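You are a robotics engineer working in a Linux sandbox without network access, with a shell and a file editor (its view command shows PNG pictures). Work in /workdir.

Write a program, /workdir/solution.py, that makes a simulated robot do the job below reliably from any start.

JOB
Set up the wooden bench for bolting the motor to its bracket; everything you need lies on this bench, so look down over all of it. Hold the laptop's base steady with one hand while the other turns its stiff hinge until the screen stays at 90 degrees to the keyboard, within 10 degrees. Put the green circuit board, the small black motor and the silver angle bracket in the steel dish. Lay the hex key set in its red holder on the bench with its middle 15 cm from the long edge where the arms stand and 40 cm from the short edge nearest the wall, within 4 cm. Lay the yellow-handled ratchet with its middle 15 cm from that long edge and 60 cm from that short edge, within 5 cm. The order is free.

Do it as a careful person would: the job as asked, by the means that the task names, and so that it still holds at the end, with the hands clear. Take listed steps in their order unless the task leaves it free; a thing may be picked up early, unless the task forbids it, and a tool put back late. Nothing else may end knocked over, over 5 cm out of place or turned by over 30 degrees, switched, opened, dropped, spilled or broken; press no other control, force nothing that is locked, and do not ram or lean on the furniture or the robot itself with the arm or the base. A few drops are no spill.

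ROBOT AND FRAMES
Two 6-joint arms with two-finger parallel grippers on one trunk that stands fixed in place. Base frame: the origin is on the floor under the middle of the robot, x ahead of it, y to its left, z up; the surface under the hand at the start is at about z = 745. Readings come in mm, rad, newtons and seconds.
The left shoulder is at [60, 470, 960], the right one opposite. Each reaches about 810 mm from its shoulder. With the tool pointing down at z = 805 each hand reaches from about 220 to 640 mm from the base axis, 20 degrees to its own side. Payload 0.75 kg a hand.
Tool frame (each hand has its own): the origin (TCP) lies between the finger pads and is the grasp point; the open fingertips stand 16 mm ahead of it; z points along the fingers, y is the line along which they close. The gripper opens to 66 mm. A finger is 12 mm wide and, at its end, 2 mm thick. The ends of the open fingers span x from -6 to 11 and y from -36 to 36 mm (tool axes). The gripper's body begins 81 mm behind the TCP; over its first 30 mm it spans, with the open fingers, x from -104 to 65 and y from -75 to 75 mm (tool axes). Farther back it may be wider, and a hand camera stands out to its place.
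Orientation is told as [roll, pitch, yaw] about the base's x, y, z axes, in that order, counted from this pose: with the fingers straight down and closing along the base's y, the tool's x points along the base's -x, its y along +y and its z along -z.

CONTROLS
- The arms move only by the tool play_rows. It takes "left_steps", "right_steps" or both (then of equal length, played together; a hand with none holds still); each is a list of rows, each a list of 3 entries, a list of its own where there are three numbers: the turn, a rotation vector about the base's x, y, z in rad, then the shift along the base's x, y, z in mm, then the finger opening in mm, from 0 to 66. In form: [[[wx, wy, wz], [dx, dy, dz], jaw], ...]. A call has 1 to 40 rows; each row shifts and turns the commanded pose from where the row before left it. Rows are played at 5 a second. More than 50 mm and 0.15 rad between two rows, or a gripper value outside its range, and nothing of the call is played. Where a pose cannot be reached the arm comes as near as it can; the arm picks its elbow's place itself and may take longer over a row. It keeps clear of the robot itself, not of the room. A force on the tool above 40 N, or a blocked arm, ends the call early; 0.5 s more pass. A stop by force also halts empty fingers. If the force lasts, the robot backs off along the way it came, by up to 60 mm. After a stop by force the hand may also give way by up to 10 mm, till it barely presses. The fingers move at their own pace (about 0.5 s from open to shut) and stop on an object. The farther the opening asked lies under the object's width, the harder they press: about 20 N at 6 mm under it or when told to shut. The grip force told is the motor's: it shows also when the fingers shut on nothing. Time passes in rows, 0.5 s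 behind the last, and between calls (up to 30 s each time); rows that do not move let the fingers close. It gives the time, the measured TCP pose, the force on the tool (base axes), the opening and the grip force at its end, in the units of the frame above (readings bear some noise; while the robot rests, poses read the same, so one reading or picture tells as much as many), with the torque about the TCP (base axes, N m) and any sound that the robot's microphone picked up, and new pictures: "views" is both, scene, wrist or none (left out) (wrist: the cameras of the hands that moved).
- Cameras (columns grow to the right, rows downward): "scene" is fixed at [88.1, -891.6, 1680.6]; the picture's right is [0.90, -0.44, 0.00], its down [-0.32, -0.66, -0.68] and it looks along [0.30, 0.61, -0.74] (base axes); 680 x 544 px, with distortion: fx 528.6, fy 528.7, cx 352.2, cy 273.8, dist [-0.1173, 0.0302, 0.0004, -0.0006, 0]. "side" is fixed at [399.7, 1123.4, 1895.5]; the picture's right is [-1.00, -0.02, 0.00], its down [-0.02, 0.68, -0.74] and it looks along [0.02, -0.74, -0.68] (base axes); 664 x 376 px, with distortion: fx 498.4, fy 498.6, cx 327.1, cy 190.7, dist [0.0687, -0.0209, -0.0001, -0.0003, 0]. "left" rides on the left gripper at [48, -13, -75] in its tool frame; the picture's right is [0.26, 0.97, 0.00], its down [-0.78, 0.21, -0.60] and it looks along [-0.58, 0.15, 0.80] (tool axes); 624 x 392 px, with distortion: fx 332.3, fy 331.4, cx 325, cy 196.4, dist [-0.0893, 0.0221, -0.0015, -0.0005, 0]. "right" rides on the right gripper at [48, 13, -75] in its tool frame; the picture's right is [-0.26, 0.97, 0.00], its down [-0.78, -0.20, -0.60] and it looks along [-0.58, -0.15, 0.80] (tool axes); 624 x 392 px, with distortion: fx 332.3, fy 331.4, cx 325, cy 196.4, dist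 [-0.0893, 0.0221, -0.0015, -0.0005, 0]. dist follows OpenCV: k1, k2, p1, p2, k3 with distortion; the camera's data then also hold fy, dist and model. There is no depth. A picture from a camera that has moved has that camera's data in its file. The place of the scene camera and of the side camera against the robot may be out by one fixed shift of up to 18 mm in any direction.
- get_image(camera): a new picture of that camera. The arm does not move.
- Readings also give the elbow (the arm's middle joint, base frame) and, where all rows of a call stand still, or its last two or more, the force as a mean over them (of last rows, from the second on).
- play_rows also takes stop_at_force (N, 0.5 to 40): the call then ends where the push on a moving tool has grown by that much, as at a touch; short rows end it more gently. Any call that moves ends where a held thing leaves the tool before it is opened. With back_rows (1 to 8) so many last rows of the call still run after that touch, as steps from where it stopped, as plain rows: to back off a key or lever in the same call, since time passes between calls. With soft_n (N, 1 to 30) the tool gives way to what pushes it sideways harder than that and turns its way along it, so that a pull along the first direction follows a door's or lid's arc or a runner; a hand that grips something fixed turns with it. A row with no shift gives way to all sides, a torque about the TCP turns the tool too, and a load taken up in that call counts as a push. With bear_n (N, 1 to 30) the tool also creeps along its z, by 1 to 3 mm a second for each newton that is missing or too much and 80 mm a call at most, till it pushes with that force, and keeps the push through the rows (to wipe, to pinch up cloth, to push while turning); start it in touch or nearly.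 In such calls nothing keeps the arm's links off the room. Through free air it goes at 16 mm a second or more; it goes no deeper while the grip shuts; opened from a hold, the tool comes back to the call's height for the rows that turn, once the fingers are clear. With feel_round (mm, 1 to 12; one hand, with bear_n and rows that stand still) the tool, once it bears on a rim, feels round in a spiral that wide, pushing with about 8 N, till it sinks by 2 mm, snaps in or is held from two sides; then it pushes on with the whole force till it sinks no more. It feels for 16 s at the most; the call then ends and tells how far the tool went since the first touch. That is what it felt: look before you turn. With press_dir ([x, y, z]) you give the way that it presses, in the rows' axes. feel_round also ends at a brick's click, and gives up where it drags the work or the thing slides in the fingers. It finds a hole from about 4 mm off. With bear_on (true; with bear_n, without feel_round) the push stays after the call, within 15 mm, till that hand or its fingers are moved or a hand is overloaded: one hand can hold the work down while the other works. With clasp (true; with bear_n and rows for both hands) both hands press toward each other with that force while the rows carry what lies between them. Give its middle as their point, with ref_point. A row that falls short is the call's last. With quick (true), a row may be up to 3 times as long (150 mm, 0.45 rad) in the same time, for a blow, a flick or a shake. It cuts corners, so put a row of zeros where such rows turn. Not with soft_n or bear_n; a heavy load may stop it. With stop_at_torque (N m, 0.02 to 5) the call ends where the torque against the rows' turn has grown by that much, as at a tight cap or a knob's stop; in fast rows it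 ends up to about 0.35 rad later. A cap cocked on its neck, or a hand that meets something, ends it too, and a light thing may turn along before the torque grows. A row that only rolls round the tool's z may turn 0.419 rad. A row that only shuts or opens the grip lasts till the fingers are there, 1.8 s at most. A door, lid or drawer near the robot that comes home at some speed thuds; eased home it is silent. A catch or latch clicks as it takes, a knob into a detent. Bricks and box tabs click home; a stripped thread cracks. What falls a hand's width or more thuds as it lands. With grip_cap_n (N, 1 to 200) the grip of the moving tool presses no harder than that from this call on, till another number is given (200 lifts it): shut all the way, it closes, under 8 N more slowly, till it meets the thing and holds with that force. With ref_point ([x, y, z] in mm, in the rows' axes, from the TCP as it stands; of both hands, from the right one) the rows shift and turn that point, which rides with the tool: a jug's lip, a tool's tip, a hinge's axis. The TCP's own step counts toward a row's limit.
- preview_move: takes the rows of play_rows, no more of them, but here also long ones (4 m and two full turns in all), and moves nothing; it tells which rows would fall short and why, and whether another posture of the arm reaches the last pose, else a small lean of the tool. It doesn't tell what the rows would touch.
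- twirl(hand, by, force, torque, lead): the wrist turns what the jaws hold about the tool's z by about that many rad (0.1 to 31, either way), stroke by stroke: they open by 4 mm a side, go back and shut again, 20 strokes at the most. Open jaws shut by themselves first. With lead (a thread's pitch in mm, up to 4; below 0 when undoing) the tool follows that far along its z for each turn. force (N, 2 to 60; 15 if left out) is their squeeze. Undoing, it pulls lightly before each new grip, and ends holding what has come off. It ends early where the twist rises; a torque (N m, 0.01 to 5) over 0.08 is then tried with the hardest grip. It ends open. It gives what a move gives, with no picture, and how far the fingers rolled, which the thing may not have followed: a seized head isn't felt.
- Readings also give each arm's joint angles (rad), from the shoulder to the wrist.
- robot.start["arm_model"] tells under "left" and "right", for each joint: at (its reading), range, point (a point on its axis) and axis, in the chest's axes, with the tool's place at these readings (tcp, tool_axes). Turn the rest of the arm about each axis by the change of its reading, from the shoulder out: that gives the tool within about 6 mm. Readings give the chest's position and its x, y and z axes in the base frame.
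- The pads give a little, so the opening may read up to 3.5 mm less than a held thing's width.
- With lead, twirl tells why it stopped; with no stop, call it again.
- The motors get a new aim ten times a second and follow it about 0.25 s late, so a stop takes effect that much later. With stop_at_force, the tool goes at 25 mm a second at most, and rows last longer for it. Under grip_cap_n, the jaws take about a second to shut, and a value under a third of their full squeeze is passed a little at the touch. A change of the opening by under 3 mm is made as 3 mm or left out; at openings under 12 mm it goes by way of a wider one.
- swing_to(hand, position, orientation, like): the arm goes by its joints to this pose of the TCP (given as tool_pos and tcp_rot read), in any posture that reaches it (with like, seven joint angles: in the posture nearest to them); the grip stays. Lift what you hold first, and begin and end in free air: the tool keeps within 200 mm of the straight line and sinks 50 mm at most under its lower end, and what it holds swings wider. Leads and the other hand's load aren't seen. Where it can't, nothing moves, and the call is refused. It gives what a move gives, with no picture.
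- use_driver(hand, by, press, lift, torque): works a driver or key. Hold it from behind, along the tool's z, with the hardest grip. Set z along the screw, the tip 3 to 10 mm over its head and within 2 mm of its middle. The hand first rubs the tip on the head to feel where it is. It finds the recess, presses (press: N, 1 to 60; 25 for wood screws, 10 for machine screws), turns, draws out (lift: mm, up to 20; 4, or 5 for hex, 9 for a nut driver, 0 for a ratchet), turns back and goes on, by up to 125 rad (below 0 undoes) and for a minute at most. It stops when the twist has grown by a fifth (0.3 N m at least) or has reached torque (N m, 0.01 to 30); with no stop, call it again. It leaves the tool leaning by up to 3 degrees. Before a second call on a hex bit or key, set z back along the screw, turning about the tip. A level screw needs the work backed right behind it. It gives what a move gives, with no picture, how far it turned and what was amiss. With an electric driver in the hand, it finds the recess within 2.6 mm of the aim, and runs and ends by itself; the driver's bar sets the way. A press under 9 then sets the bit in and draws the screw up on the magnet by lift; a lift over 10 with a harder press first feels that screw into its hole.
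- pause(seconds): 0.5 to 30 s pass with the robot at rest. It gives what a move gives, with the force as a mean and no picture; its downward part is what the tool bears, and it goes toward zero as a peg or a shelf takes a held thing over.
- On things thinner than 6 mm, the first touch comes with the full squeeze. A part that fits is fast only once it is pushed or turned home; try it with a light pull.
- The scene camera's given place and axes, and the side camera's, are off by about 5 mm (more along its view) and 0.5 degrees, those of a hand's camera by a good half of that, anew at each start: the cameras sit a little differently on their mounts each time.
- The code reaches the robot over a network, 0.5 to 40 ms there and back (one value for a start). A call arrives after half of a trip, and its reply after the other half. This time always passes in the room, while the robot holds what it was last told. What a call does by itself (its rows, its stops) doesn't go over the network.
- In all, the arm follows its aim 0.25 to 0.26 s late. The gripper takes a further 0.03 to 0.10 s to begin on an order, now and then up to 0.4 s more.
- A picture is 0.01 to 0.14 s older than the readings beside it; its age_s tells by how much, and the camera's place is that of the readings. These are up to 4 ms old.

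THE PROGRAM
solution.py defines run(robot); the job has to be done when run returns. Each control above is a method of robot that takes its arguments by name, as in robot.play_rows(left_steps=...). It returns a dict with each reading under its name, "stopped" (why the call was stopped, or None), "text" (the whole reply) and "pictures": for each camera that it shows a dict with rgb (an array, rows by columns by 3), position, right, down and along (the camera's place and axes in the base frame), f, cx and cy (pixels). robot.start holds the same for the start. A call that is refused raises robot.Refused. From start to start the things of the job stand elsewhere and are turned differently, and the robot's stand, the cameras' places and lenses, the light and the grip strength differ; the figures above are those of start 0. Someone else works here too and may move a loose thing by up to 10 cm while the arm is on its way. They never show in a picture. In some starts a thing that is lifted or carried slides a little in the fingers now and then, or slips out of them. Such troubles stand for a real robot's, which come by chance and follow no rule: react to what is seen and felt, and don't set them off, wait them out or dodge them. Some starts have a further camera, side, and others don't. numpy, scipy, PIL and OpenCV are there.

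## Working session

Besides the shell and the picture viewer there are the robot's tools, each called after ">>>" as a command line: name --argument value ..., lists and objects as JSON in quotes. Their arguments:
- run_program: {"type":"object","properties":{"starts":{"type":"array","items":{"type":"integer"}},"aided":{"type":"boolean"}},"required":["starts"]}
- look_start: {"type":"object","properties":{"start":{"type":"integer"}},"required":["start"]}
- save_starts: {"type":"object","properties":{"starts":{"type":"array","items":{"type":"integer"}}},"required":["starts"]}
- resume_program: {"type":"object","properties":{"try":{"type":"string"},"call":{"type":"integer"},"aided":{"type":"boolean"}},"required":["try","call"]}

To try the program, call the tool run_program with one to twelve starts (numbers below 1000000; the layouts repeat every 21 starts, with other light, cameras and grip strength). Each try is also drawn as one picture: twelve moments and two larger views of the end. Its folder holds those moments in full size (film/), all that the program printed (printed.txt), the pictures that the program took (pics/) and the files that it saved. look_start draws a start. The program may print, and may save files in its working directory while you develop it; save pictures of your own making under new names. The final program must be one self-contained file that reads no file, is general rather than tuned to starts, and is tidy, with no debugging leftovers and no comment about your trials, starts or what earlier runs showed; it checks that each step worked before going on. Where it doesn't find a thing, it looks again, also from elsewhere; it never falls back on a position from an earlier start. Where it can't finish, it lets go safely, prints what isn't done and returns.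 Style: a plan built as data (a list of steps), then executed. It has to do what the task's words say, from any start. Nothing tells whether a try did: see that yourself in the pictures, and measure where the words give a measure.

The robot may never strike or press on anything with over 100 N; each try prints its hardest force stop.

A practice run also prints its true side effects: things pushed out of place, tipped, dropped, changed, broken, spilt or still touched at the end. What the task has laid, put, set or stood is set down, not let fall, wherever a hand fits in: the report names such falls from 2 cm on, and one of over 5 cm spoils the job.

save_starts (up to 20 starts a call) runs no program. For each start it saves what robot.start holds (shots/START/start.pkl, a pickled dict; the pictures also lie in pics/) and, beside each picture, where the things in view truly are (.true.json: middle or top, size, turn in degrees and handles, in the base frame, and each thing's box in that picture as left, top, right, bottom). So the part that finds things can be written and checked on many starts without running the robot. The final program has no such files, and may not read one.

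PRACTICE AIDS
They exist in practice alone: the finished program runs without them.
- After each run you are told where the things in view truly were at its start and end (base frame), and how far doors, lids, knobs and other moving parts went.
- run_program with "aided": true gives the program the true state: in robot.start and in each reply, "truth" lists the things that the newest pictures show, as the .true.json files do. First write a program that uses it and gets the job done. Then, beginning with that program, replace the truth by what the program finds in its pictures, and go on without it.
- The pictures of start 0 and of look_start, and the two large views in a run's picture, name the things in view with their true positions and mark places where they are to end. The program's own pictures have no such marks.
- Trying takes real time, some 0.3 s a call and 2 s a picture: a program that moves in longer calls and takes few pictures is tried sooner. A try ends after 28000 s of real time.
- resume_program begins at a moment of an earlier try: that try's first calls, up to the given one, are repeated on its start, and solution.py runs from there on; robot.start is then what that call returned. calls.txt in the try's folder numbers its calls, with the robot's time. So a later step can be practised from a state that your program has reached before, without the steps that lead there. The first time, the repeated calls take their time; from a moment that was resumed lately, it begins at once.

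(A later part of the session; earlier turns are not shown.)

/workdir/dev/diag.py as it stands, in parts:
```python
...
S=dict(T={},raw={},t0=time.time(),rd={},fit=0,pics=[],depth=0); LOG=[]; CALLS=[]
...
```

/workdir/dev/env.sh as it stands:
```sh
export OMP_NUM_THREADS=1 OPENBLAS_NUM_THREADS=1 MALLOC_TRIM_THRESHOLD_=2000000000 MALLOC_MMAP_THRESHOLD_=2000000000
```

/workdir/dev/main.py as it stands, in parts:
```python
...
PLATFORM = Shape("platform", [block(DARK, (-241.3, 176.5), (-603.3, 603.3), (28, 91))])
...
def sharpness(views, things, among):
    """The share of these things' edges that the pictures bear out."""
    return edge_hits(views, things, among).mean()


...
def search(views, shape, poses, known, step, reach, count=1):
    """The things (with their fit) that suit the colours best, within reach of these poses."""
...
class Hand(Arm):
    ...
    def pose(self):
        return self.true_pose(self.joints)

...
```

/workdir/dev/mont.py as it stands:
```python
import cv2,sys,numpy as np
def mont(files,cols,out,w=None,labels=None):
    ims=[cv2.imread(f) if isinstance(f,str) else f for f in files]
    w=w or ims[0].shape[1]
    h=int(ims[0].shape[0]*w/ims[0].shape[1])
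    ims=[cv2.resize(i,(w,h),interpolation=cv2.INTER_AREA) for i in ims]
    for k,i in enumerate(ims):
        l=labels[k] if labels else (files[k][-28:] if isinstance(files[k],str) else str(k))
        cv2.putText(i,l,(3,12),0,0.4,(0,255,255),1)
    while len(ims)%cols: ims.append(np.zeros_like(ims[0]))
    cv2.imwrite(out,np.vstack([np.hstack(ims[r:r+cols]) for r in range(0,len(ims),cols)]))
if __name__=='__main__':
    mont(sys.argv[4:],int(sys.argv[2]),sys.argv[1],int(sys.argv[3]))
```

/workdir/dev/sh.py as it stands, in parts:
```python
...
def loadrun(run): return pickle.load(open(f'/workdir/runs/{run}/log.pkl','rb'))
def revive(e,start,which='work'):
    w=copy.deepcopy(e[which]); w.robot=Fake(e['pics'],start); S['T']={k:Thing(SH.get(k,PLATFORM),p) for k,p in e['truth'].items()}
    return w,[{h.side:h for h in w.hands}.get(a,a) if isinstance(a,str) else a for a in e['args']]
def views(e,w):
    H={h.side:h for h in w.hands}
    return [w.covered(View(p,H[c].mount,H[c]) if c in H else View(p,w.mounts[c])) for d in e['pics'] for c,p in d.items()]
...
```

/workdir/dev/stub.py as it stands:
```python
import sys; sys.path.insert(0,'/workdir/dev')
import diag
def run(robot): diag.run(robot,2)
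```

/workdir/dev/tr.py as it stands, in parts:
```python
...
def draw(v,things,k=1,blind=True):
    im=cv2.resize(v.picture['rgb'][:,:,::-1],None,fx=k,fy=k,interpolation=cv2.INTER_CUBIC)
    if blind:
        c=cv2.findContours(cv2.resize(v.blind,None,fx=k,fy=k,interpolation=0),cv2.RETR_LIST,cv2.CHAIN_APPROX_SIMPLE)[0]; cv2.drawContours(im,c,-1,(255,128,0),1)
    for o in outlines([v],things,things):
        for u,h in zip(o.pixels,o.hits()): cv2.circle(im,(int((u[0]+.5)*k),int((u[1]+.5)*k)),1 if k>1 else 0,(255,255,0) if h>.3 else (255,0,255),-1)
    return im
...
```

>>> run_program --starts '[340,341,342,343,344,345,346,347,348,349,350,416]' --aided false

```text
start 340: the program ran to its end; ended at 486 s after 174 calls; force stops 0; side effects: none; picture: runs/036_start340/film.png
truly, at the start (base frame, mm): laptop middle [669.0, -113.0, 754.0], turned -8.0 degrees; laptop lid middle [641.0, -308.0, 857.0], turned to 130.3 degrees (shut 0.0, open 135.0); driver board middle [370.0, 81.0, 754.0], turned -39.0 degrees; steel parts dish middle [548.0, 253.0, 767.0], turned 147.0 degrees; stepper motor middle [375.0, -264.0, 774.0], turned -124.0 degrees; angle bracket middle [390.0, -163.0, 760.0], turned 70.0 degrees; hex key set middle [230.0, 274.0, 759.0], turned -74.0 degrees; packing bench top [525.0, -75.0, 745.0], turned -90.0 degrees; ratchet middle [391.0, -413.0, 761.0], turned 38.0 degrees; laptop power button middle [506.0, -191.0, 764.0], slid to -0.0 (shut 0.0, open 2.0)
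truly, at the end (base frame, mm): laptop middle [669.0, -113.0, 754.0], turned -8.0 degrees; laptop lid middle [651.0, -238.0, 886.0], turned to 92.5 degrees (shut 0.0, open 135.0); driver board middle [549.0, 235.0, 760.0], turned 0.0 degrees; steel parts dish middle [550.0, 248.0, 767.0], turned 150.0 degrees; stepper motor middle [551.0, 277.0, 778.0], turned 180.0 degrees; angle bracket middle [552.0, 228.0, 784.0], turned 89.0 degrees; hex key set middle [347.0, 48.0, 759.0], turned 50.0 degrees; packing bench top [525.0, -75.0, 745.0], turned -90.0 degrees; ratchet middle [345.0, -142.0, 761.0], turned 59.0 degrees
truly, parts that move: laptop lid turns from 0 (shut) to 135 (open) degrees: 130.3 at the start, 92.4 to 130.6 on the way, 92.5 at the end; laptop power button slides from 0 (shut) to 2 (open) mm: -0 at the start, -0 to -0 on the way, -0 at the end

start 341: the program ran to its end; ended at 390 s after 137 calls; force stops 0; side effects: none; picture: runs/036_start341/film.png
truly, at the start (base frame, mm): laptop middle [665.0, 128.0, 754.0], turned -10.0 degrees; laptop lid middle [633.0, -66.0, 857.0], turned to 130.3 degrees (shut 0.0, open 135.0); driver board middle [384.0, 286.0, 754.0], turned -28.0 degrees; steel parts dish middle [513.0, 389.0, 767.0], turned -92.0 degrees; stepper motor middle [422.0, 36.0, 774.0], turned -77.0 degrees; angle bracket middle [381.0, -30.0, 760.0], turned 102.0 degrees; hex key set middle [260.0, 225.0, 759.0], turned 54.0 degrees; packing bench top [525.0, 25.0, 745.0], turned -90.0 degrees; ratchet middle [501.0, -353.0, 761.0], turned 103.0 degrees
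truly, at the end (base frame, mm): laptop middle [665.0, 128.0, 754.0], turned -10.0 degrees; laptop lid middle [645.0, 10.0, 887.0], turned to 89.5 degrees (shut 0.0, open 135.0); driver board middle [512.0, 376.0, 758.0], turned 0.0 degrees; steel parts dish middle [512.0, 385.0, 767.0], turned -91.0 degrees; stepper motor middle [513.0, 414.0, 779.0], turned 0.0 degrees; angle bracket middle [515.0, 363.0, 782.0], turned 90.0 degrees; hex key set middle [357.0, 142.0, 759.0], turned 60.0 degrees; packing bench top [525.0, 25.0, 745.0], turned -90.0 degrees; ratchet middle [356.0, -51.0, 761.0], turned -47.0 degrees
truly, parts that move: laptop lid turns from 0 (shut) to 135 (open) degrees: 130.3 at the start, 89.5 to 130.6 on the way, 89.5 at the end; laptop power button slides from 0 (shut) to 2 (open) mm: -0 at the start, -0 to -0 on the way, -0 at the end

start 342: the program ran to its end; ended at 610 s after 179 calls; force stops 0; side effects: none; picture: runs/036_start342/film.png
truly, at the start (base frame, mm): laptop middle [606.0, -140.0, 754.0], turned -90.0 degrees; laptop lid middle [409.0, -141.0, 857.0], turned to 130.3 degrees (shut 0.0, open 135.0); driver board middle [288.0, 7.0, 754.0], turned 90.0 degrees; steel parts dish middle [481.0, 279.0, 767.0], turned 2.0 degrees; stepper motor middle [331.0, -82.0, 774.0], turned -132.0 degrees; angle bracket middle [358.0, 11.0, 760.0], turned 2.0 degrees; hex key set middle [265.0, 230.0, 759.0], turned 175.0 degrees; packing bench top [525.0, -75.0, 745.0], turned -90.0 degrees; ratchet middle [394.0, -325.0, 761.0], turned 65.0 degrees
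truly, at the end (base frame, mm): laptop middle [606.0, -140.0, 754.0], turned -90.0 degrees; laptop lid middle [485.0, -141.0, 886.0], turned to 90.1 degrees (shut 0.0, open 135.0); driver board middle [485.0, 265.0, 758.0], turned -166.0 degrees; steel parts dish middle [482.0, 275.0, 767.0], turned 3.0 degrees; stepper motor middle [478.0, 304.0, 779.0], turned -166.0 degrees; angle bracket middle [485.0, 257.0, 782.0], turned -74.0 degrees; hex key set middle [355.0, 35.0, 759.0], turned -90.0 degrees; ratchet middle [357.0, -177.0, 761.0], turned -60.0 degrees
truly, parts that move: laptop lid turns from 0 (shut) to 135 (open) degrees: 130.3 at the start, 90.1 to 130.5 on the way, 90.1 at the end; laptop power button slides from 0 (shut) to 2 (open) mm: -0 at the start, -0 to -0 on the way, -0 at the end
put the circuit board in the dish: the circuit board is not to be seen
put the motor in the dish: the motor lies otherwise than planned
lay the ratchet at its place: the ratchet lies otherwise than planned

start 343: the program ran to its end; ended at 489 s after 175 calls; force stops 1, the hardest at 40 N; side effects: none; picture: runs/036_start343/film.png
truly, at the start (base frame, mm): laptop middle [630.0, -130.0, 754.0], turned -90.0 degrees; laptop lid middle [433.0, -130.0, 857.0], turned to 130.3 degrees (shut 0.0, open 135.0); driver board middle [252.0, -52.0, 754.0], turned 36.0 degrees; steel parts dish middle [538.0, 217.0, 767.0], turned -126.0 degrees; stepper motor middle [364.0, -269.0, 774.0], turned 93.0 degrees; angle bracket middle [393.0, -179.0, 760.0], turned 128.0 degrees; hex key set middle [290.0, 147.0, 759.0], turned -101.0 degrees; packing bench top [525.0, -125.0, 745.0], turned -90.0 degrees; ratchet middle [435.0,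 -386.0, 761.0], turned 151.0 degrees
truly, at the end (base frame, mm): laptop middle [630.0, -130.0, 754.0], turned -90.0 degrees; laptop lid middle [504.0, -130.0, 886.0], turned to 92.6 degrees (shut 0.0, open 135.0); driver board middle [536.0, 203.0, 760.0], turned 150.0 degrees; steel parts dish middle [538.0, 213.0, 767.0], turned -124.0 degrees; stepper motor middle [556.0, 232.0, 779.0], turned 60.0 degrees; angle bracket middle [540.0, 196.0, 784.0], turned 149.0 degrees; hex key set middle [360.0, -17.0, 759.0], turned -60.0 degrees; packing bench top [525.0, -125.0, 745.0], turned -90.0 degrees; ratchet middle [356.0, -206.0, 761.0], turned -45.0 degrees
truly, parts that move: laptop lid turns from 0 (shut) to 135 (open) degrees: 130.3 at the start, 92.6 to 130.5 on the way, 92.6 at the end; laptop power button slides from 0 (shut) to 2 (open) mm: -0 at the start, -0 to -0 on the way, -0 at the end

start 344: the program ran to its end; ended at 542 s after 192 calls; force stops 0; side effects: none; picture: runs/036_start344/film.png
truly, at the start (base frame, mm): laptop middle [702.0, -234.0, 754.0], turned -93.0 degrees; laptop lid middle [506.0, -223.0, 857.0], turned to 130.3 degrees (shut 0.0, open 135.0); driver board middle [418.0, -27.0, 754.0], turned 92.0 degrees; steel parts dish middle [430.0, 197.0, 767.0], turned -10.0 degrees; stepper motor middle [479.0, -345.0, 774.0], turned 59.0 degrees; angle bracket middle [354.0, -226.0, 760.0], turned 48.0 degrees; hex key set middle [289.0, 110.0, 759.0], turned 111.0 degrees; ratchet middle [299.0, -422.0, 761.0], turned -56.0 degrees
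truly, at the end (base frame, mm): laptop middle [702.0, -234.0, 754.0], turned -93.0 degrees; laptop lid middle [584.0, -227.0, 887.0], turned to 88.5 degrees (shut 0.0, open 135.0); driver board middle [432.0, 180.0, 758.0], turned 148.0 degrees; steel parts dish middle [438.0, 189.0, 767.0], turned -8.0 degrees; stepper motor middle [456.0, 210.0, 779.0], turned 149.0 degrees; angle bracket middle [437.0, 164.0, 782.0], turned 59.0 degrees; hex key set middle [349.0, -55.0, 759.0], turned -47.0 degrees; packing bench top [525.0, -175.0, 745.0], turned -90.0 degrees; ratchet middle [351.0, -254.0, 761.0], turned -44.0 degrees
truly, parts that move: laptop lid turns from 0 (shut) to 135 (open) degrees: 130.3 at the start, 88.5 to 130.5 on the way, 88.5 at the end; laptop power button slides from 0 (shut) to 2 (open) mm: -0 at the start, -0 to -0 on the way, -0 at the end
put the circuit board in the dish: the circuit board lies otherwise than planned
put the circuit board in the dish: the circuit board lies otherwise than planned
put the motor in the dish: the motor lies otherwise than planned

start 345: the program ran to its end; ended at 433 s after 137 calls; force stops 0; side effects: none; picture: runs/036_start345/film.png
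truly, at the start (base frame, mm): laptop middle [647.0, 103.0, 754.0], turned -8.0 degrees; laptop lid middle [621.0, -92.0, 857.0], turned to 130.3 degrees (shut 0.0, open 135.0); driver board middle [293.0, 289.0, 754.0], turned -25.0 degrees; steel parts dish middle [461.0, 428.0, 767.0], turned 164.0 degrees; stepper motor middle [270.0, -109.0, 774.0], turned -17.0 degrees; angle bracket middle [225.0, 86.0, 760.0], turned 166.0 degrees; hex key set middle [286.0, 430.0, 759.0], turned -97.0 degrees; packing bench top [475.0, 75.0, 745.0], turned -90.0 degrees; ratchet middle [488.0, -273.0, 761.0], turned 3.0 degrees; laptop power button middle [485.0, 24.0, 764.0], slid to -0.0 (shut 0.0, open 2.0)
truly, at the end (base frame, mm): laptop middle [647.0, 103.0, 754.0], turned -8.0 degrees; laptop lid middle [631.0, -16.0, 887.0], turned to 89.4 degrees (shut 0.0, open 135.0); driver board middle [460.0, 437.0, 758.0], turned -135.0 degrees; steel parts dish middle [465.0, 428.0, 767.0], turned 163.0 degrees; stepper motor middle [490.0, 413.0, 779.0], turned 45.0 degrees; angle bracket middle [464.0, 441.0, 782.0], turned 45.0 degrees; hex key set middle [306.0, 193.0, 759.0], turned 76.0 degrees; packing bench top [475.0, 75.0, 745.0], turned -90.0 degrees; ratchet middle [307.0, -2.0, 761.0], turned 120.0 degrees
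truly, parts that move: laptop lid turns from 0 (shut) to 135 (open) degrees: 130.3 at the start, 89.4 to 130.7 on the way, 89.4 at the end; laptop power button slides from 0 (shut) to 2 (open) mm: -0 at the start, -0 to -0 on the way, -0 at the end

start 346: the program ran to its end; ended at 554 s after 201 calls; force stops 0; side effects: none; picture: runs/036_start346/film.png
truly, at the start (base frame, mm): laptop middle [606.0, -92.0, 754.0], turned -174.0 degrees; laptop lid middle [587.0, 104.0, 857.0], turned to 130.3 degrees (shut 0.0, open 135.0); driver board middle [223.0, -11.0, 754.0], turned -136.0 degrees; steel parts dish middle [461.0, 178.0, 767.0], turned -89.0 degrees; stepper motor middle [225.0, -223.0, 774.0], turned -35.0 degrees; angle bracket middle [360.0, -81.0, 760.0], turned -163.0 degrees; hex key set middle [254.0, 214.0, 759.0], turned -17.0 degrees; packing bench top [475.0, -125.0, 745.0], turned -90.0 degrees; ratchet middle [281.0, -356.0, 761.0], turned -36.0 degrees
truly, at the end (base frame, mm): laptop middle [606.0, -92.0, 754.0], turned -174.0 degrees; laptop lid middle [594.0, 30.0, 886.0], turned to 90.8 degrees (shut 0.0, open 135.0); driver board middle [480.0, 176.0, 760.0], turned -90.0 degrees; steel parts dish middle [466.0, 175.0, 767.0], turned -88.0 degrees; stepper motor middle [440.0, 171.0, 779.0], turned -91.0 degrees; angle bracket middle [487.0, 172.0, 785.0], turned -1.0 degrees; hex key set middle [303.0, -4.0, 759.0], turned 90.0 degrees; packing bench top [475.0, -125.0, 745.0], turned -90.0 degrees; ratchet middle [299.0, -203.0, 761.0], turned 120.0 degrees
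truly, parts that move: laptop lid turns from 0 (shut) to 135 (open) degrees: 130.3 at the start, 90.8 to 130.6 on the way, 90.8 at the end; laptop power button slides from 0 (shut) to 2 (open) mm: -0 at the start, -0 to -0 on the way, -0 at the end
put the angle bracket in the dish: the angle bracket lies otherwise than planned

start 347: the program ran to its end; ended at 485 s after 177 calls; force stops 0; side effects: none; picture: runs/036_start347/film.png
truly, at the start (base frame, mm): laptop middle [612.0, -245.0, 754.0], turned -87.0 degrees; laptop lid middle [415.0, -254.0, 857.0], turned to 130.3 degrees (shut 0.0, open 135.0); driver board middle [310.0, -30.0, 754.0], turned -83.0 degrees; steel parts dish middle [418.0, 280.0, 767.0], turned -170.0 degrees; stepper motor middle [385.0, -174.0, 774.0], turned -113.0 degrees; angle bracket middle [395.0, -84.0, 760.0], turned -139.0 degrees; hex key set middle [317.0, 124.0, 759.0], turned -109.0 degrees; packing bench top [475.0, -125.0, 745.0], turned -90.0 degrees; ratchet middle [306.0, -402.0, 761.0], turned -30.0 degrees
truly, at the end (base frame, mm): laptop middle [612.0, -245.0, 754.0], turned -87.0 degrees; laptop lid middle [488.0, -251.0, 886.0], turned to 91.5 degrees (shut 0.0, open 135.0); driver board middle [423.0, 287.0, 758.0], turned -3.0 degrees; steel parts dish middle [420.0, 280.0, 767.0], turned -170.0 degrees; stepper motor middle [420.0, 251.0, 780.0], turned -1.0 degrees; angle bracket middle [419.0, 295.0, 782.0], turned -1.0 degrees; hex key set middle [304.0, -4.0, 759.0], turned -89.0 degrees; packing bench top [475.0, -125.0, 745.0], turned -90.0 degrees; ratchet middle [305.0, -200.0, 761.0], turned 60.0 degrees
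truly, parts that move: laptop lid turns from 0 (shut) to 135 (open) degrees: 130.3 at the start, 91.5 to 130.6 on the way, 91.5 at the end; laptop power button slides from 0 (shut) to 2 (open) mm: -0 at the start, -0 to -0 on the way, -0 at the end

start 348: the program ran to its end; ended at 532 s after 181 calls; force stops 0; side effects: none; picture: runs/036_start348/film.png
truly, at the start (base frame, mm): laptop middle [668.0, -111.0, 754.0], turned -4.0 degrees; laptop lid middle [654.0, -307.0, 857.0], turned to 130.3 degrees (shut 0.0, open 135.0); driver board middle [297.0, 40.0, 754.0], turned -2.0 degrees; steel parts dish middle [484.0, 144.0, 767.0], turned -123.0 degrees; stepper motor middle [214.0, -81.0, 774.0], turned -6.0 degrees; angle bracket middle [399.0, -101.0, 760.0], turned -116.0 degrees; hex key set middle [313.0, 181.0, 759.0], turned 111.0 degrees; packing bench top [475.0, -25.0, 745.0], turned -90.0 degrees; ratchet middle [257.0, -375.0, 761.0], turned -109.0 degrees; laptop power button middle [511.0, -200.0, 764.0], slid to -0.0 (shut 0.0, open 2.0)
truly, at the end (base frame, mm): laptop middle [668.0, -111.0, 754.0], turned -4.0 degrees; laptop lid middle [659.0, -236.0, 886.0], turned to 91.8 degrees (shut 0.0, open 135.0); driver board middle [476.0, 135.0, 760.0], turned -49.0 degrees; steel parts dish middle [484.0, 144.0, 767.0], turned -121.0 degrees; stepper motor middle [508.0, 159.0, 780.0], turned 43.0 degrees; angle bracket middle [479.0, 122.0, 784.0], turned 44.0 degrees; hex key set middle [304.0, 91.0, 759.0], turned 90.0 degrees; packing bench top [475.0, -25.0, 745.0], turned -90.0 degrees; ratchet middle [307.0, -105.0, 761.0], turned 120.0 degrees
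truly, parts that move: laptop lid turns from 0 (shut) to 135 (open) degrees: 130.3 at the start, 91.8 to 130.6 on the way, 91.8 at the end; laptop power button slides from 0 (shut) to 2 (open) mm: -0 at the start, -0 to -0 on the way, -0 at the end

start 349: the program ran to its end; ended at 494 s after 181 calls; force stops 0; side effects: none; picture: runs/036_start349/film.png
truly, at the start (base frame, mm): laptop middle [670.0, -123.0, 754.0], turned -180.0 degrees; laptop lid middle [669.0, 74.0, 857.0], turned to 130.3 degrees (shut 0.0, open 135.0); driver board middle [380.0, -45.0, 754.0], turned -33.0 degrees; steel parts dish middle [497.0, 333.0, 767.0], turned 29.0 degrees; stepper motor middle [425.0, -254.0, 774.0], turned -109.0 degrees; angle bracket middle [371.0, -160.0, 760.0], turned 53.0 degrees; hex key set middle [296.0, 308.0, 759.0], turned -52.0 degrees; packing bench top [525.0, -75.0, 745.0], turned -90.0 degrees; ratchet middle [406.0, -389.0, 761.0], turned 172.0 degrees
truly, at the end (base frame, mm): laptop middle [670.0, -123.0, 754.0], turned -180.0 degrees; laptop lid middle [670.0, -1.0, 886.0], turned to 90.5 degrees (shut 0.0, open 135.0); driver board middle [495.0, 336.0, 758.0], turned -119.0 degrees; steel parts dish middle [498.0, 332.0, 767.0], turned 29.0 degrees; stepper motor middle [523.0, 319.0, 780.0], turned -30.0 degrees; angle bracket middle [486.0, 348.0, 782.0], turned 150.0 degrees; hex key set middle [356.0, 43.0, 759.0], turned -120.0 degrees; packing bench top [525.0, -75.0, 745.0], turned -90.0 degrees; ratchet middle [350.0, -152.0, 761.0], turned -120.0 degrees
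truly, parts that move: laptop lid turns from 0 (shut) to 135 (open) degrees: 130.3 at the start, 90.5 to 130.6 on the way, 90.5 at the end
put the circuit board in the dish: the circuit board lies otherwise than planned

start 350: the program ran to its end; ended at 488 s after 160 calls; force stops 0; side effects: none; picture: runs/036_start350/film.png
truly, at the start (base frame, mm): laptop middle [647.0, -150.0, 754.0], turned 164.0 degrees; laptop lid middle [700.0, 39.0, 857.0], turned to 130.3 degrees (shut 0.0, open 135.0); driver board middle [374.0, -22.0, 754.0], turned -23.0 degrees; steel parts dish middle [466.0, 281.0, 767.0], turned 49.0 degrees; stepper motor middle [362.0, -281.0, 774.0], turned 150.0 degrees; angle bracket middle [277.0, -66.0, 760.0], turned -110.0 degrees; hex key set middle [241.0, 354.0, 759.0], turned 70.0 degrees; packing bench top [475.0, -75.0, 745.0], turned -90.0 degrees; ratchet middle [348.0, -497.0, 761.0], turned 82.0 degrees
truly, at the end (base frame, mm): laptop middle [647.0, -150.0, 754.0], turned 164.0 degrees; laptop lid middle [680.0, -33.0, 886.0], turned to 90.2 degrees (shut 0.0, open 135.0); driver board middle [459.0, 288.0, 758.0], turned -134.0 degrees; steel parts dish middle [466.0, 281.0, 767.0], turned 49.0 degrees; stepper motor middle [487.0, 260.0, 779.0], turned -47.0 degrees; angle bracket middle [464.0, 292.0, 782.0], turned 44.0 degrees; hex key set middle [302.0, 43.0, 759.0], turned 84.0 degrees; packing bench top [475.0, -75.0, 745.0], turned -90.0 degrees; ratchet middle [300.0, -143.0, 761.0], turned 121.0 degrees
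truly, parts that move: laptop lid turns from 0 (shut) to 135 (open) degrees: 130.3 at the start, 90.2 to 130.6 on the way, 90.2 at the end; laptop power button slides from 0 (shut) to 2 (open) mm: -0 at the start, -0 to -0 on the way, -0 at the end
put the motor in the dish: the motor lies otherwise than planned

start 416: the program ran to its end; ended at 833 s after 283 calls; force stops 3, the hardest at 40 N; side effects: none; picture: runs/036_start416/film.png
truly, at the start (base frame, mm): laptop middle [641.0, 296.0, 754.0], turned -130.0 degrees; laptop lid middle [489.0, 421.0, 857.0], turned to 130.3 degrees (shut 0.0, open 135.0); driver board middle [392.0, 201.0, 754.0], turned 29.0 degrees; steel parts dish middle [329.0, 390.0, 767.0], turned -120.0 degrees; stepper motor middle [435.0, -22.0, 774.0], turned -93.0 degrees; angle bracket middle [486.0, 110.0, 760.0], turned -6.0 degrees; hex key set middle [234.0, 104.0, 759.0], turned -174.0 degrees; packing bench top [566.0, 177.0, 745.0], turned -45.0 degrees; ratchet middle [629.0, -133.0, 761.0], turned -45.0 degrees
truly, at the end (base frame, mm): laptop middle [633.0, 272.0, 754.0], turned -130.0 degrees; laptop lid middle [540.0, 350.0, 887.0], turned to 89.9 degrees (shut 0.0, open 135.0); driver board middle [324.0, 380.0, 758.0], turned 151.0 degrees; steel parts dish middle [328.0, 389.0, 767.0], turned -120.0 degrees; stepper motor middle [347.0, 412.0, 779.0], turned -28.0 degrees; angle bracket middle [316.0, 375.0, 782.0], turned -120.0 degrees; hex key set middle [353.0, 140.0, 759.0], turned 120.0 degrees; packing bench top [566.0, 177.0, 745.0], turned -45.0 degrees; ratchet middle [500.0, 2.0, 761.0], turned 17.0 degrees
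truly, parts that move: laptop lid turns from 0 (shut) to 135 (open) degrees: 130.3 at the start, 89.9 to 135 on the way, 89.9 at the end; laptop power button slides from 0 (shut) to 2 (open) mm: -0 at the start, -0 to -0 on the way, -0 at the end
```

```bash
cd /workdir && ls runs/036_start342/pics | grep png | tr '\n' ' '; . dev/env.sh; cd dev; python - <<'E'
import glob,cv2
from mont import mont
fs=sorted(glob.glob('../runs/036_start342/pics/*.png'))
fs=[f for f in fs if int(f.split('/')[-1][:3])<75][:32]
mont([cv2.imread(f) for f in fs],6,'m.png',330,[f.split('/')[-1][:-4] for f in fs])
E
```

```text
000_left.png 000_right.png 000_scene.png 000_side.png 004_scene.png 005_side.png 006_scene.png 007_side.png 010_left.png 014_right.png 018_left.png 022_right.png 026_left.png 030_right.png 035_scene.png 036_side.png 037_right.png 044_left.png 046_scene.png 047_side.png 055_scene.png 056_side.png 057_scene.png 058_side.png 060_left.png 064_right.png 067_left.png 071_right.png 075_left.png 078_right.png 081_scene.png 082_side.png 084_left.png 087_right.png 091_left.png 093_left.png 101_left.png 109_left.png 111_left.png 114_left.png 116_left.png 125_left.png 133_left.png 135_left.png 137_left.png 145_left.png 155_left.png 157_left.png 159_left.png 174_left.png 177_right.png 180_right.png 182_right.png 197_right.png 199_scene.png 200_side.png 201_scene.png 202_side.png 203_scene.png 204_side.png 
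```

View /workdir/dev/m.png

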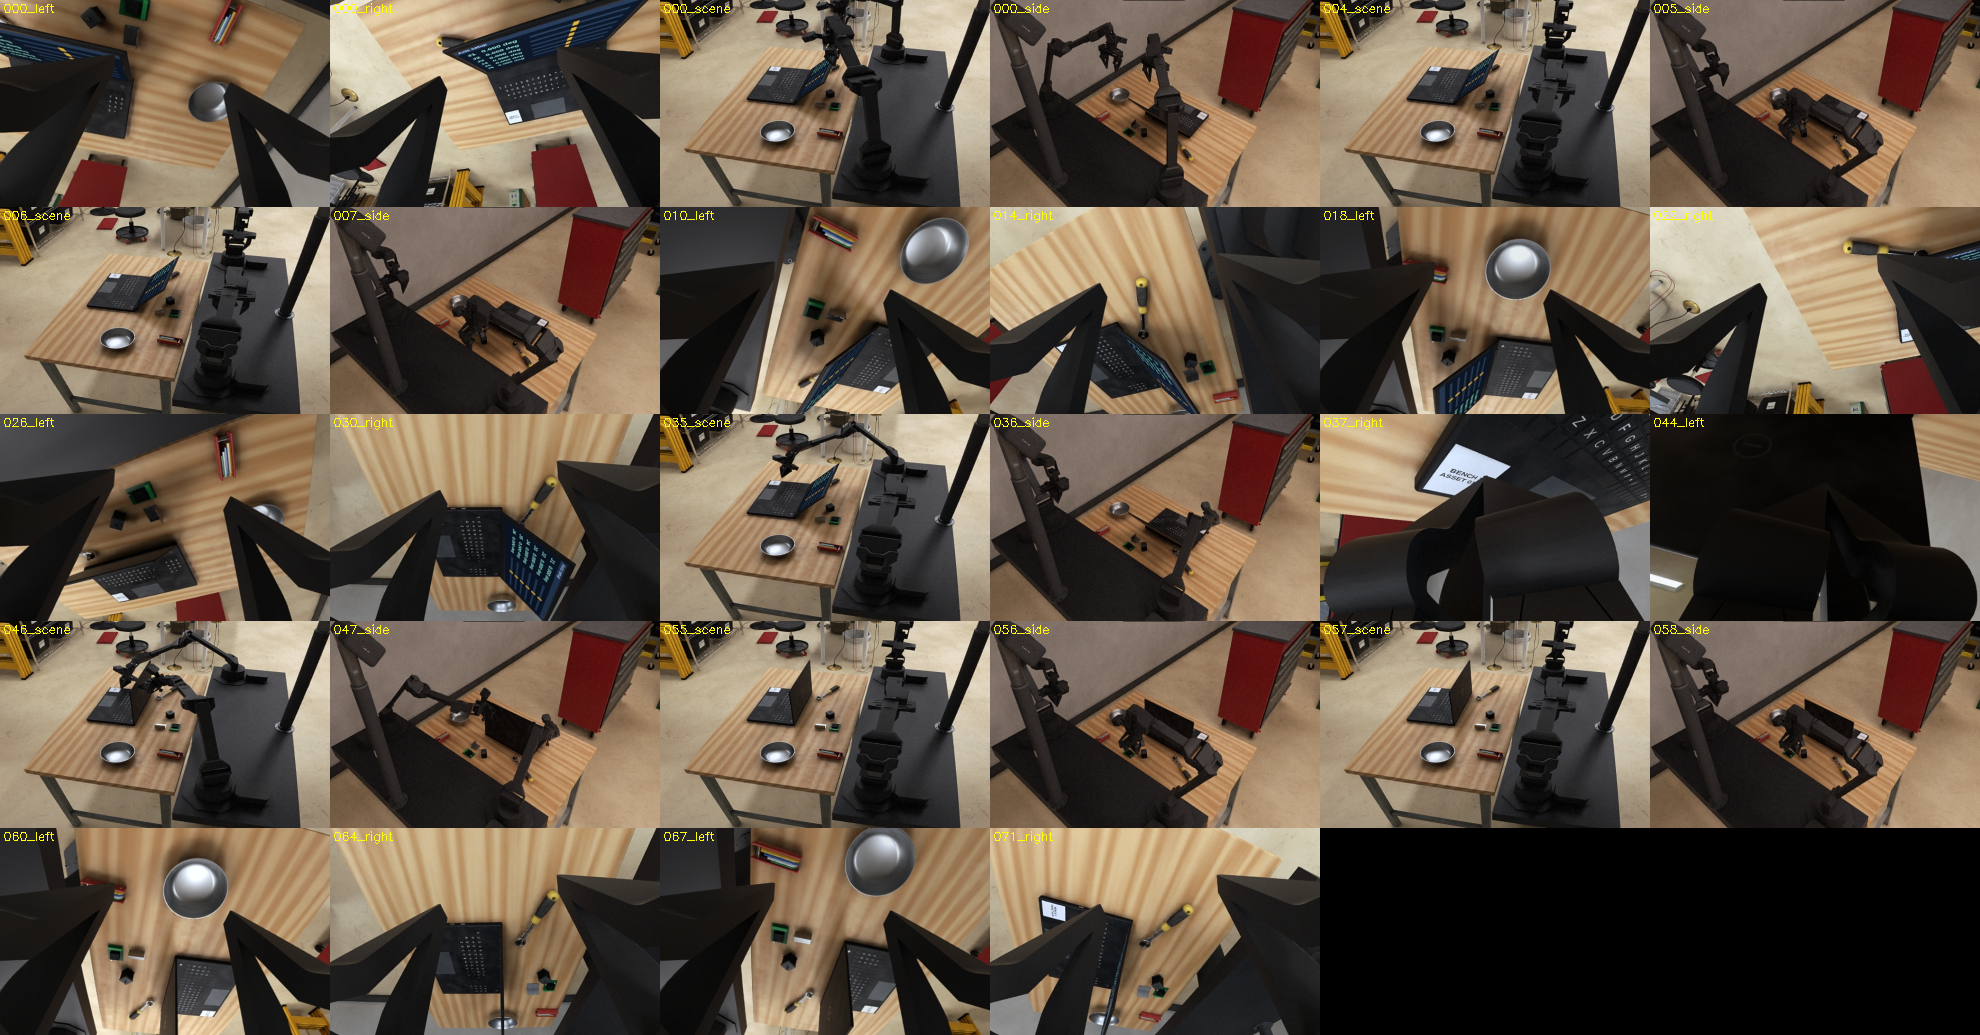

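```bash
cd /workdir && cp dev/stub.py solution.py
```

```text
(no output)
```

>>> run_program --starts '[342]' --aided true

```text
start 342: the program ran to its end; ended at 601 s after 201 calls; force stops 0; side effects: none; picture: runs/037_start342/film.png
truly, at the start (base frame, mm): laptop middle [606.0, -140.0, 754.0], turned -90.0 degrees; laptop lid middle [409.0, -141.0, 857.0], turned to 130.3 degrees (shut 0.0, open 135.0); driver board middle [288.0, 7.0, 754.0], turned 90.0 degrees; steel parts dish middle [481.0, 279.0, 767.0], turned 2.0 degrees; stepper motor middle [331.0, -82.0, 774.0], turned -132.0 degrees; angle bracket middle [358.0, 11.0, 760.0], turned 2.0 degrees; hex key set middle [265.0, 230.0, 759.0], turned 175.0 degrees; packing bench top [525.0, -75.0, 745.0], turned -90.0 degrees; ratchet middle [394.0, -325.0, 761.0], turned 65.0 degrees
truly, at the end (base frame, mm): laptop middle [606.0, -140.0, 754.0], turned -90.0 degrees; laptop lid middle [484.0, -141.0, 886.0], turned to 90.8 degrees (shut 0.0, open 135.0); driver board middle [491.0, 264.0, 758.0], turned -165.0 degrees; steel parts dish middle [488.0, 275.0, 767.0], turned 1.0 degrees; stepper motor middle [484.0, 300.0, 779.0], turned 15.0 degrees; angle bracket middle [488.0, 245.0, 782.0], turned -75.0 degrees; hex key set middle [349.0, 49.0, 759.0], turned -90.0 degrees; ratchet middle [349.0, -153.0, 761.0], turned -59.0 degrees
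truly, parts that move: laptop lid turns from 0 (shut) to 135 (open) degrees: 130.3 at the start, 90.8 to 130.5 on the way, 90.8 at the end; laptop power button slides from 0 (shut) to 2 (open) mm: -0 at the start, -0 to -0 on the way, -0 at the end
[82 337s] !! put the motor in the dish: the motor lies otherwise than planned
[91 353s] !! put the motor in the dish: what the left hand held has slipped
[148 472s] !! lay the hex key set at its place: the hex key set is not where it was
[201 584s] end; cpu 254 wall 944
```

```bash
cd /workdir && cp dev/solution_036.py solution.py && cut -c1-190 runs/037_start342/log.txt
```

```text
[6 12s]  measure lap:-2,-35,0°,lid130/130!!
[6 12s] furniture 2 ben:1,-31,0°!! lap:-2,-35,0°,lid130/130!!
[8 53s]   calibrate l 0.57 J[-0.9  0.2 -0.7  2.4  0.4  0.6] B[-0. -4.  2.] [ 0.6 -0.6  0. ] ben:-0,-29,0°!! lap:-3,-34,0°,lid130/130!!
[11 61s]   calibrate r 0.44 J[ 0.2  0.4  0.4 -0.  -0.2  1.2] B[ 8.  5. -3.] [  1.2   7.  -11. ] ben:-0,-32,-0°!! lap:-3,-35,0°,lid130/130!!
[11 61s] loose 4 dis:-3,-8,0° hex key set:none circuit board:none ratchet:none motor:none angle bracket:none
[14 85s]   calibrate l 0.58 J[-0.5 -0.3  0.3  2.4 -0.5  1.3] B[ -4. -11.  -0.] [ 0.  -0.6  0. ] ben:0,-27,0°!! lap:-2,-28,0°,lid130/130!!
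[17 96s]   calibrate r FAILED J[ 0.3  0.4  0.3 -0.  -0.1  1.3] B[ 9.  9. -3.] [-4.1  0.6  3.3] ben:0,-27,0°!! lap:-2,-28,0°,lid130/130!!
[19 102s]   calibrate r FAILED J[ 0.3  0.4  0.3 -0.  -0.1  1.3] B[ 9.  9. -3.] [-4.1  0.6  2.2] ben:0,-27,0°!! lap:-2,-28,0°,lid130/130!!
[21 108s]   calibrate r FAILED J[ 0.3  0.4  0.3 -0.  -0.1  1.3] B[ 9.  9. -3.] [-4.1  0.6  2.2] ben:0,-27,0°!! lap:-2,-28,0°,lid130/130!!
[21 108s] loose 5 hex key set:none circuit board:none rat:65,238,26°!! mot:-3,-20,30°!! bra:-1,-19,3°
[24 136s]   calibrate l 0.50 J[-0.3 -0.2  0.3  2.3 -0.2  1.1] B[ -1. -13.  -0.] [ 0.6 -0.6  0. ] ben:0,-25,-0°!! lap:-2,-24,0°,lid130/130!!
[27 147s]   calibrate r FAILED J[ 0.4  0.5  0.1 -0.1  0.1  1.4] B[10. 11. -2.] [-4.1  0.6  2.2] ben:0,-25,-0°!! lap:-2,-24,0°,lid130/130!!
[29 154s]   calibrate r FAILED J[ 0.4  0.5  0.1 -0.1  0.1  1.4] B[10. 11. -2.] [-4.1  0.6  2.2] ben:0,-25,-0°!! lap:-2,-24,0°,lid130/130!!
[31 161s]   calibrate r 0.31 J[-0.7 -0.3  0.7 -0.5  0.4  0.9] B[17. 10. -2.] [-4.1  0.6  2.2] ben:0,-25,-0°!! lap:-2,-23,1°,lid130/130!!
[31 161s] loose 7 hex key set:none boa:-2,-19,-0°
[31 161s] lid holder right [ 658. -317.  779.] lean 35 spot [-103.3  210.     0. ] lean 65
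[36 175s]  measure lap:-2,-23,1°,lid130/130!!
[37 175s]   calibrate r 0.55 J[-0.3 -0.5  1.2 -1.8 -1.1  2.1] B[ -7. -13.  -0.] [-4.1  0.6  2.2] ben:0,-24,-0°!! lap:-1,-22,1°,lid130/130!!
[42 204s]   calibrate l 0.38 J[-0.5 -0.2 -0.4  1.9  0.6  0.9] B[ -1. -17.  -2.] [ 0.6 -0.6  0. ] ben:-0,-24,-0°!! lap:-2,-21,0°,lid130/130!!
[45 211s]  measure lap:-7,-22,0°,lid90/92!!
[52 248s]  measure lap:-6,-22,1°,lid90/91!!
[56 270s]   calibrate l 0.65 J[-0.4 -0.3 -0.2  1.9  0.5  1. ] B[ -0. -18.  -3.] [ 0.  -0.6  0. ] ben:-0,-23,-0°!! lap:-5,-22,1°,lid90/91!!
[59 281s]   calibrate r 0.58 J[-0.2 -0.1  0.3 -2.1 -0.7  2.9] B[ -7. -14.  -0.] [-4.1  0.6  2.2] ben:-0,-23,-0°!! lap:-5,-22,1°,lid90/91!!
[59 281s] loose 4 key:-1,-19,1° rat:-2,-22,0°!!
[59 281s] move circuit board left final lean 0 roll 0 [483. 247.   4.] 195
[62 296s]   inspect l boa:-1,-19,-0° m 1.65 s 0.83 J[-0.5 -0.1 -0.4  2.   0.6  1.1] B[ -1. -18.  -3.]
[64 298s]   inspect l boa:-1,-19,-0° m 1.66 s 0.79 J[-0.5 -0.1 -0.4  2.   0.6  1.1] B[ -1. -17.  -3.]
[69 308s]  took w 28.9 off [ 1.8  0.7 -2.6]
[71 316s]   inspect l dis:-1,-19,0° m 1.04 s 0.15 J[-0.4 -0.   0.3  2.4  0.5  0.9] B[ -1. -20.  -5.]
[80 330s]   inspect l dis:-8,-15,0° m 1.42 s 0.13 J[-0.3  0.1  0.3  2.5  0.6  0.9] B[ -0. -20.  -6.]
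[80 330s]  put ([490.0, 265.0, 758.0], -164.0, 0, [749.0, 767.0])
[80 330s] move motor left final lean 14 roll 0 [472. 284.   4.] 194
[82 337s]   inspect l mot:-1,-19,4° m 1.47 s 0.51 J[-0.6 -0.3  0.4  2.8  0.1  0.9] B[ -0. -22.  -5.]
[82 337s] !! put the motor in the dish: the motor lies otherwise than planned
[82 337s] move motor left final lean 14 roll 0 [472. 283.   4.] 464
[84 341s]   inspect l mot:-1,-19,3° m 1.52 s 0.52 J[-0.8 -0.4  0.4  2.7  0.4  0.8] B[  1. -21.  -4.]
[86 344s]   inspect l mot:-1,-19,2° m 1.50 s 0.34 J[-0.8 -0.4  0.5  2.8  0.5  0.8] B[  1. -22.  -4.]
[91 353s]    STOP stopped in row 8 (left hand): the held thing left the tool; the commanded pose is now the measured one
[91 353s] !! put the motor in the dish: what the left hand held has slipped
[93 358s]   let go left [ 331. -102.  805.] 16.0
[100 369s]   calibrate l 0.64 J[-0.7 -0.4  0.4  2.4  0.4  1.1] B[  2. -20.  -4.] [ 0.  -0.6  0. ] ben:-0,-22,-0°!! lap:-5,-22,1°,lid90/91!!
[103 376s]   calibrate r 0.61 J[-0.2 -0.2  0.7 -2.4 -0.6  2.5] B[ -1. -12.  -1.] [-4.1  0.6  2.2] ben:-0,-22,-0°!! lap:-4,-22,1°,lid90/91!!
[103 376s] loose 4 mot:-1,-20,-5°!!
[103 376s] move motor left final lean 14 roll 0 [475. 277.   4.] 194
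[106 385s]   inspect l mot:-2,-20,-4°!! m 1.50 s 0.60 J[-0.3 -0.6  0.3  2.4  0.4  1.2] B[  2. -19.  -4.]
[108 388s]   inspect l mot:-2,-20,-2°!! m 1.65 s 0.54 J[-0.3 -0.6  0.3  2.4  0.4  1.2] B[  2. -19.  -4.]
[114 399s]  took w 33.4 off [-0.4 -2.4  0.8]
[116 409s]   inspect l dis:-4,-22,0°!! m 0.90 s 0.67 J[-0.4 -0.5  0.5  2.2  0.3  1.1] B[  1. -19.  -5.]
[124 423s]   inspect l dis:-4,-21,0°!! m 1.60 s 0.83 J[-0.4 -0.5  0.5  2.2  0.4  1.2] B[  1. -19.  -5.]
[124 423s]  put ([484.0, 300.0, 779.0], 15.0, 3, [749.0, 809.0])
[124 423s] move angle bracket left final lean 14 roll 0 [484. 226.  22.] 284
[126 428s]   inspect l bra:-2,-20,0°!! m 1.67 s 0.78 J[-0.2 -0.5  0.3  2.   0.6  1.2] B[  1. -19.  -4.]
[128 431s]   inspect l bra:-2,-21,-0°!! m 1.65 s 0.74 J[-0.2 -0.6  0.3  2.   0.6  1. ] B[  1. -19.  -4.]
[133 440s]  took w 1.9 off [ 1.4 -4.2  2. ]
[135 446s]   inspect l dis:-4,-21,0°!! m 1.04 s 0.84 J[-0.2 -0.5  0.5  1.7  0.3  1.2] B[  1. -20.  -4.]
[144 461s]   inspect l dis:-2,-21,0°!! m 1.65 s 0.90 J[-0.3 -0.8  0.5  1.9  0.1  1.1] B[  1. -20.  -6.]
[144 461s]  put ([488.0, 245.0, 782.0], -75.0, 0, [767.0, 797.0])
[144 461s] move hex key set left final lean 14 roll 0 [350.  28.   0.] 90
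[146 469s]   inspect l key:-1,-20,0°!! m 1.55 s 0.57 J[-0.4 -0.7  0.5  1.9  0.1  1. ] B[ -1. -20.  -5.]
[148 472s] !! lay the hex key set at its place: the hex key set is not where it was
[153 479s]   calibrate l 0.71 J[-0.4 -0.7  0.4  1.9  0.   1.1] B[ -1. -20.  -5.] [ 0.  -0.6  0. ] ben:-0,-22,-0°!! lap:-4,-21,1°,lid90/91!!
[156 488s]   calibrate r 0.57 J[-0.2 -0.6  1.  -2.4 -0.6  2.5] B[ -0. -10.  -0.] [-4.1  0.6  2.2] ben:-0,-22,-0°!! lap:-4,-21,1°,lid90/91!!
[156 488s] loose 5 key:-1,-19,2°
[156 488s] move hex key set left final lean 0 roll 0 [350.  28.   0.] 90
[159 502s]   inspect l key:-3,-19,1° m 1.45 s 0.56 J[-0.3 -0.9  0.6  1.9  0.1  1.2] B[ -1. -21.  -3.]
[161 504s]   inspect l key:-3,-19,1° m 1.51 s 0.48 J[-0.3 -0.9  0.6  1.9  0.1  1.2] B[ -0. -21.  -3.]
[166 513s]  took w 35.3 off [-2.1  1.8 -0.9]
[175 530s]   inspect l key:-0,-21,0°!! m 1.50 s 0.60 J[-0.6 -1.   0.7  1.9  0.   1.2] B[ -0. -20.  -3.]
[175 530s]  put ([349.0, 49.0, 759.0], -90.0, 0, [745.0, 773.0])
[175 530s] move ratchet right final lean 14 roll 0 [ 350. -172.    0.] 300
[178 544s]   inspect r rat:-2,-18,-1° m 1.19 s 0.40 J[ 0.  -0.6  1.4 -2.4 -0.8  2.7] B[ -0. -10.   3.]
[180 548s]   inspect r rat:-2,-18,-1° m 1.13 s 0.37 J[ 0.  -0.6  1.2 -2.4 -0.8  2.7] B[  0. -10.   3.]
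[185 558s]  took w 22.0 off [-2.1  2.5 -0.8]
[194 579s]   inspect r rat:2,-17,-1° m 1.31 s 0.47 J[ 0.1 -0.8  1.3 -2.6 -0.8  2.6] B[  0. -11.   3.]
[194 579s]  put ([349.0, -153.0, 761.0], -59.0, 0, [745.0, 777.0])
[197 584s]  measure lap:-4,-22,1°,lid90/91!!
[199 584s]  measure key:-2,-22,1°!!
[201 584s]  measure rat:2,-18,-1°
[201 584s] end; cpu 254 wall 944
```

```bash
cd /workdir/dev && . ./env.sh && python - <<'E'
from sh import *
L,C,st=loadrun('037_start342')
e=[e for e in L if e['call']=='fixed_views'][0]
w,_=revive(e,st,'after')
for k,m in w.mounts.items(): print(k,np.degrees(m.pose[:3]),m.pose[3:])
vs=views(e,w); T=list(S['T'].values())
for v in vs: print(v.picture['position'],v.picture['along'],sharpness([v],[w[PLATFORM]],[w[PLATFORM]]))
mont([draw(v,T,2) for v in vs],2,'m.png',960,['scene','side'])
# initial errors in all logs
import re
for d in sorted(glob.glob('../runs/0[23]*/log.txt')):
    for l in open(d):
        m=re.search(r'furniture (\d) ben:(-?\d+),(-?\d+)',l)
        if m and np.hypot(int(m[2]),int(m[3]))>9: print(d[8:-8],l.strip())
print(len(glob.glob('../runs/0[23]*/log.txt')))
E
```

```text
scene [-0.2 -0.1 -0.1] [ 1.4 -1.6 -4.4]
side [ 0.5 -0.1  0.4] [ 1.2  2.9 -1.8]
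[  68.4 1079.  1826.5] [ 0.2 -0.7 -0.7] 0.6985112491987462
[-510.7 -840.1 1828.1] [ 0.6  0.5 -0.6] 0.8109044909775257
027_start283 [6 11s] furniture 2 ben:-3,-9,-0° lap:-2,-12,-0°,lid129/130
027_start290 [6 11s] furniture 2 ben:3,-10,0° lap:2,-10,0°,lid131/130
035_start333 [4 13s] furniture 1 ben:1,22,-0°!! lap:-1,21,0°,lid130/130!!
037_start342 [6 12s] furniture 2 ben:1,-31,0°!! lap:-2,-35,0°,lid130/130!!
84
```

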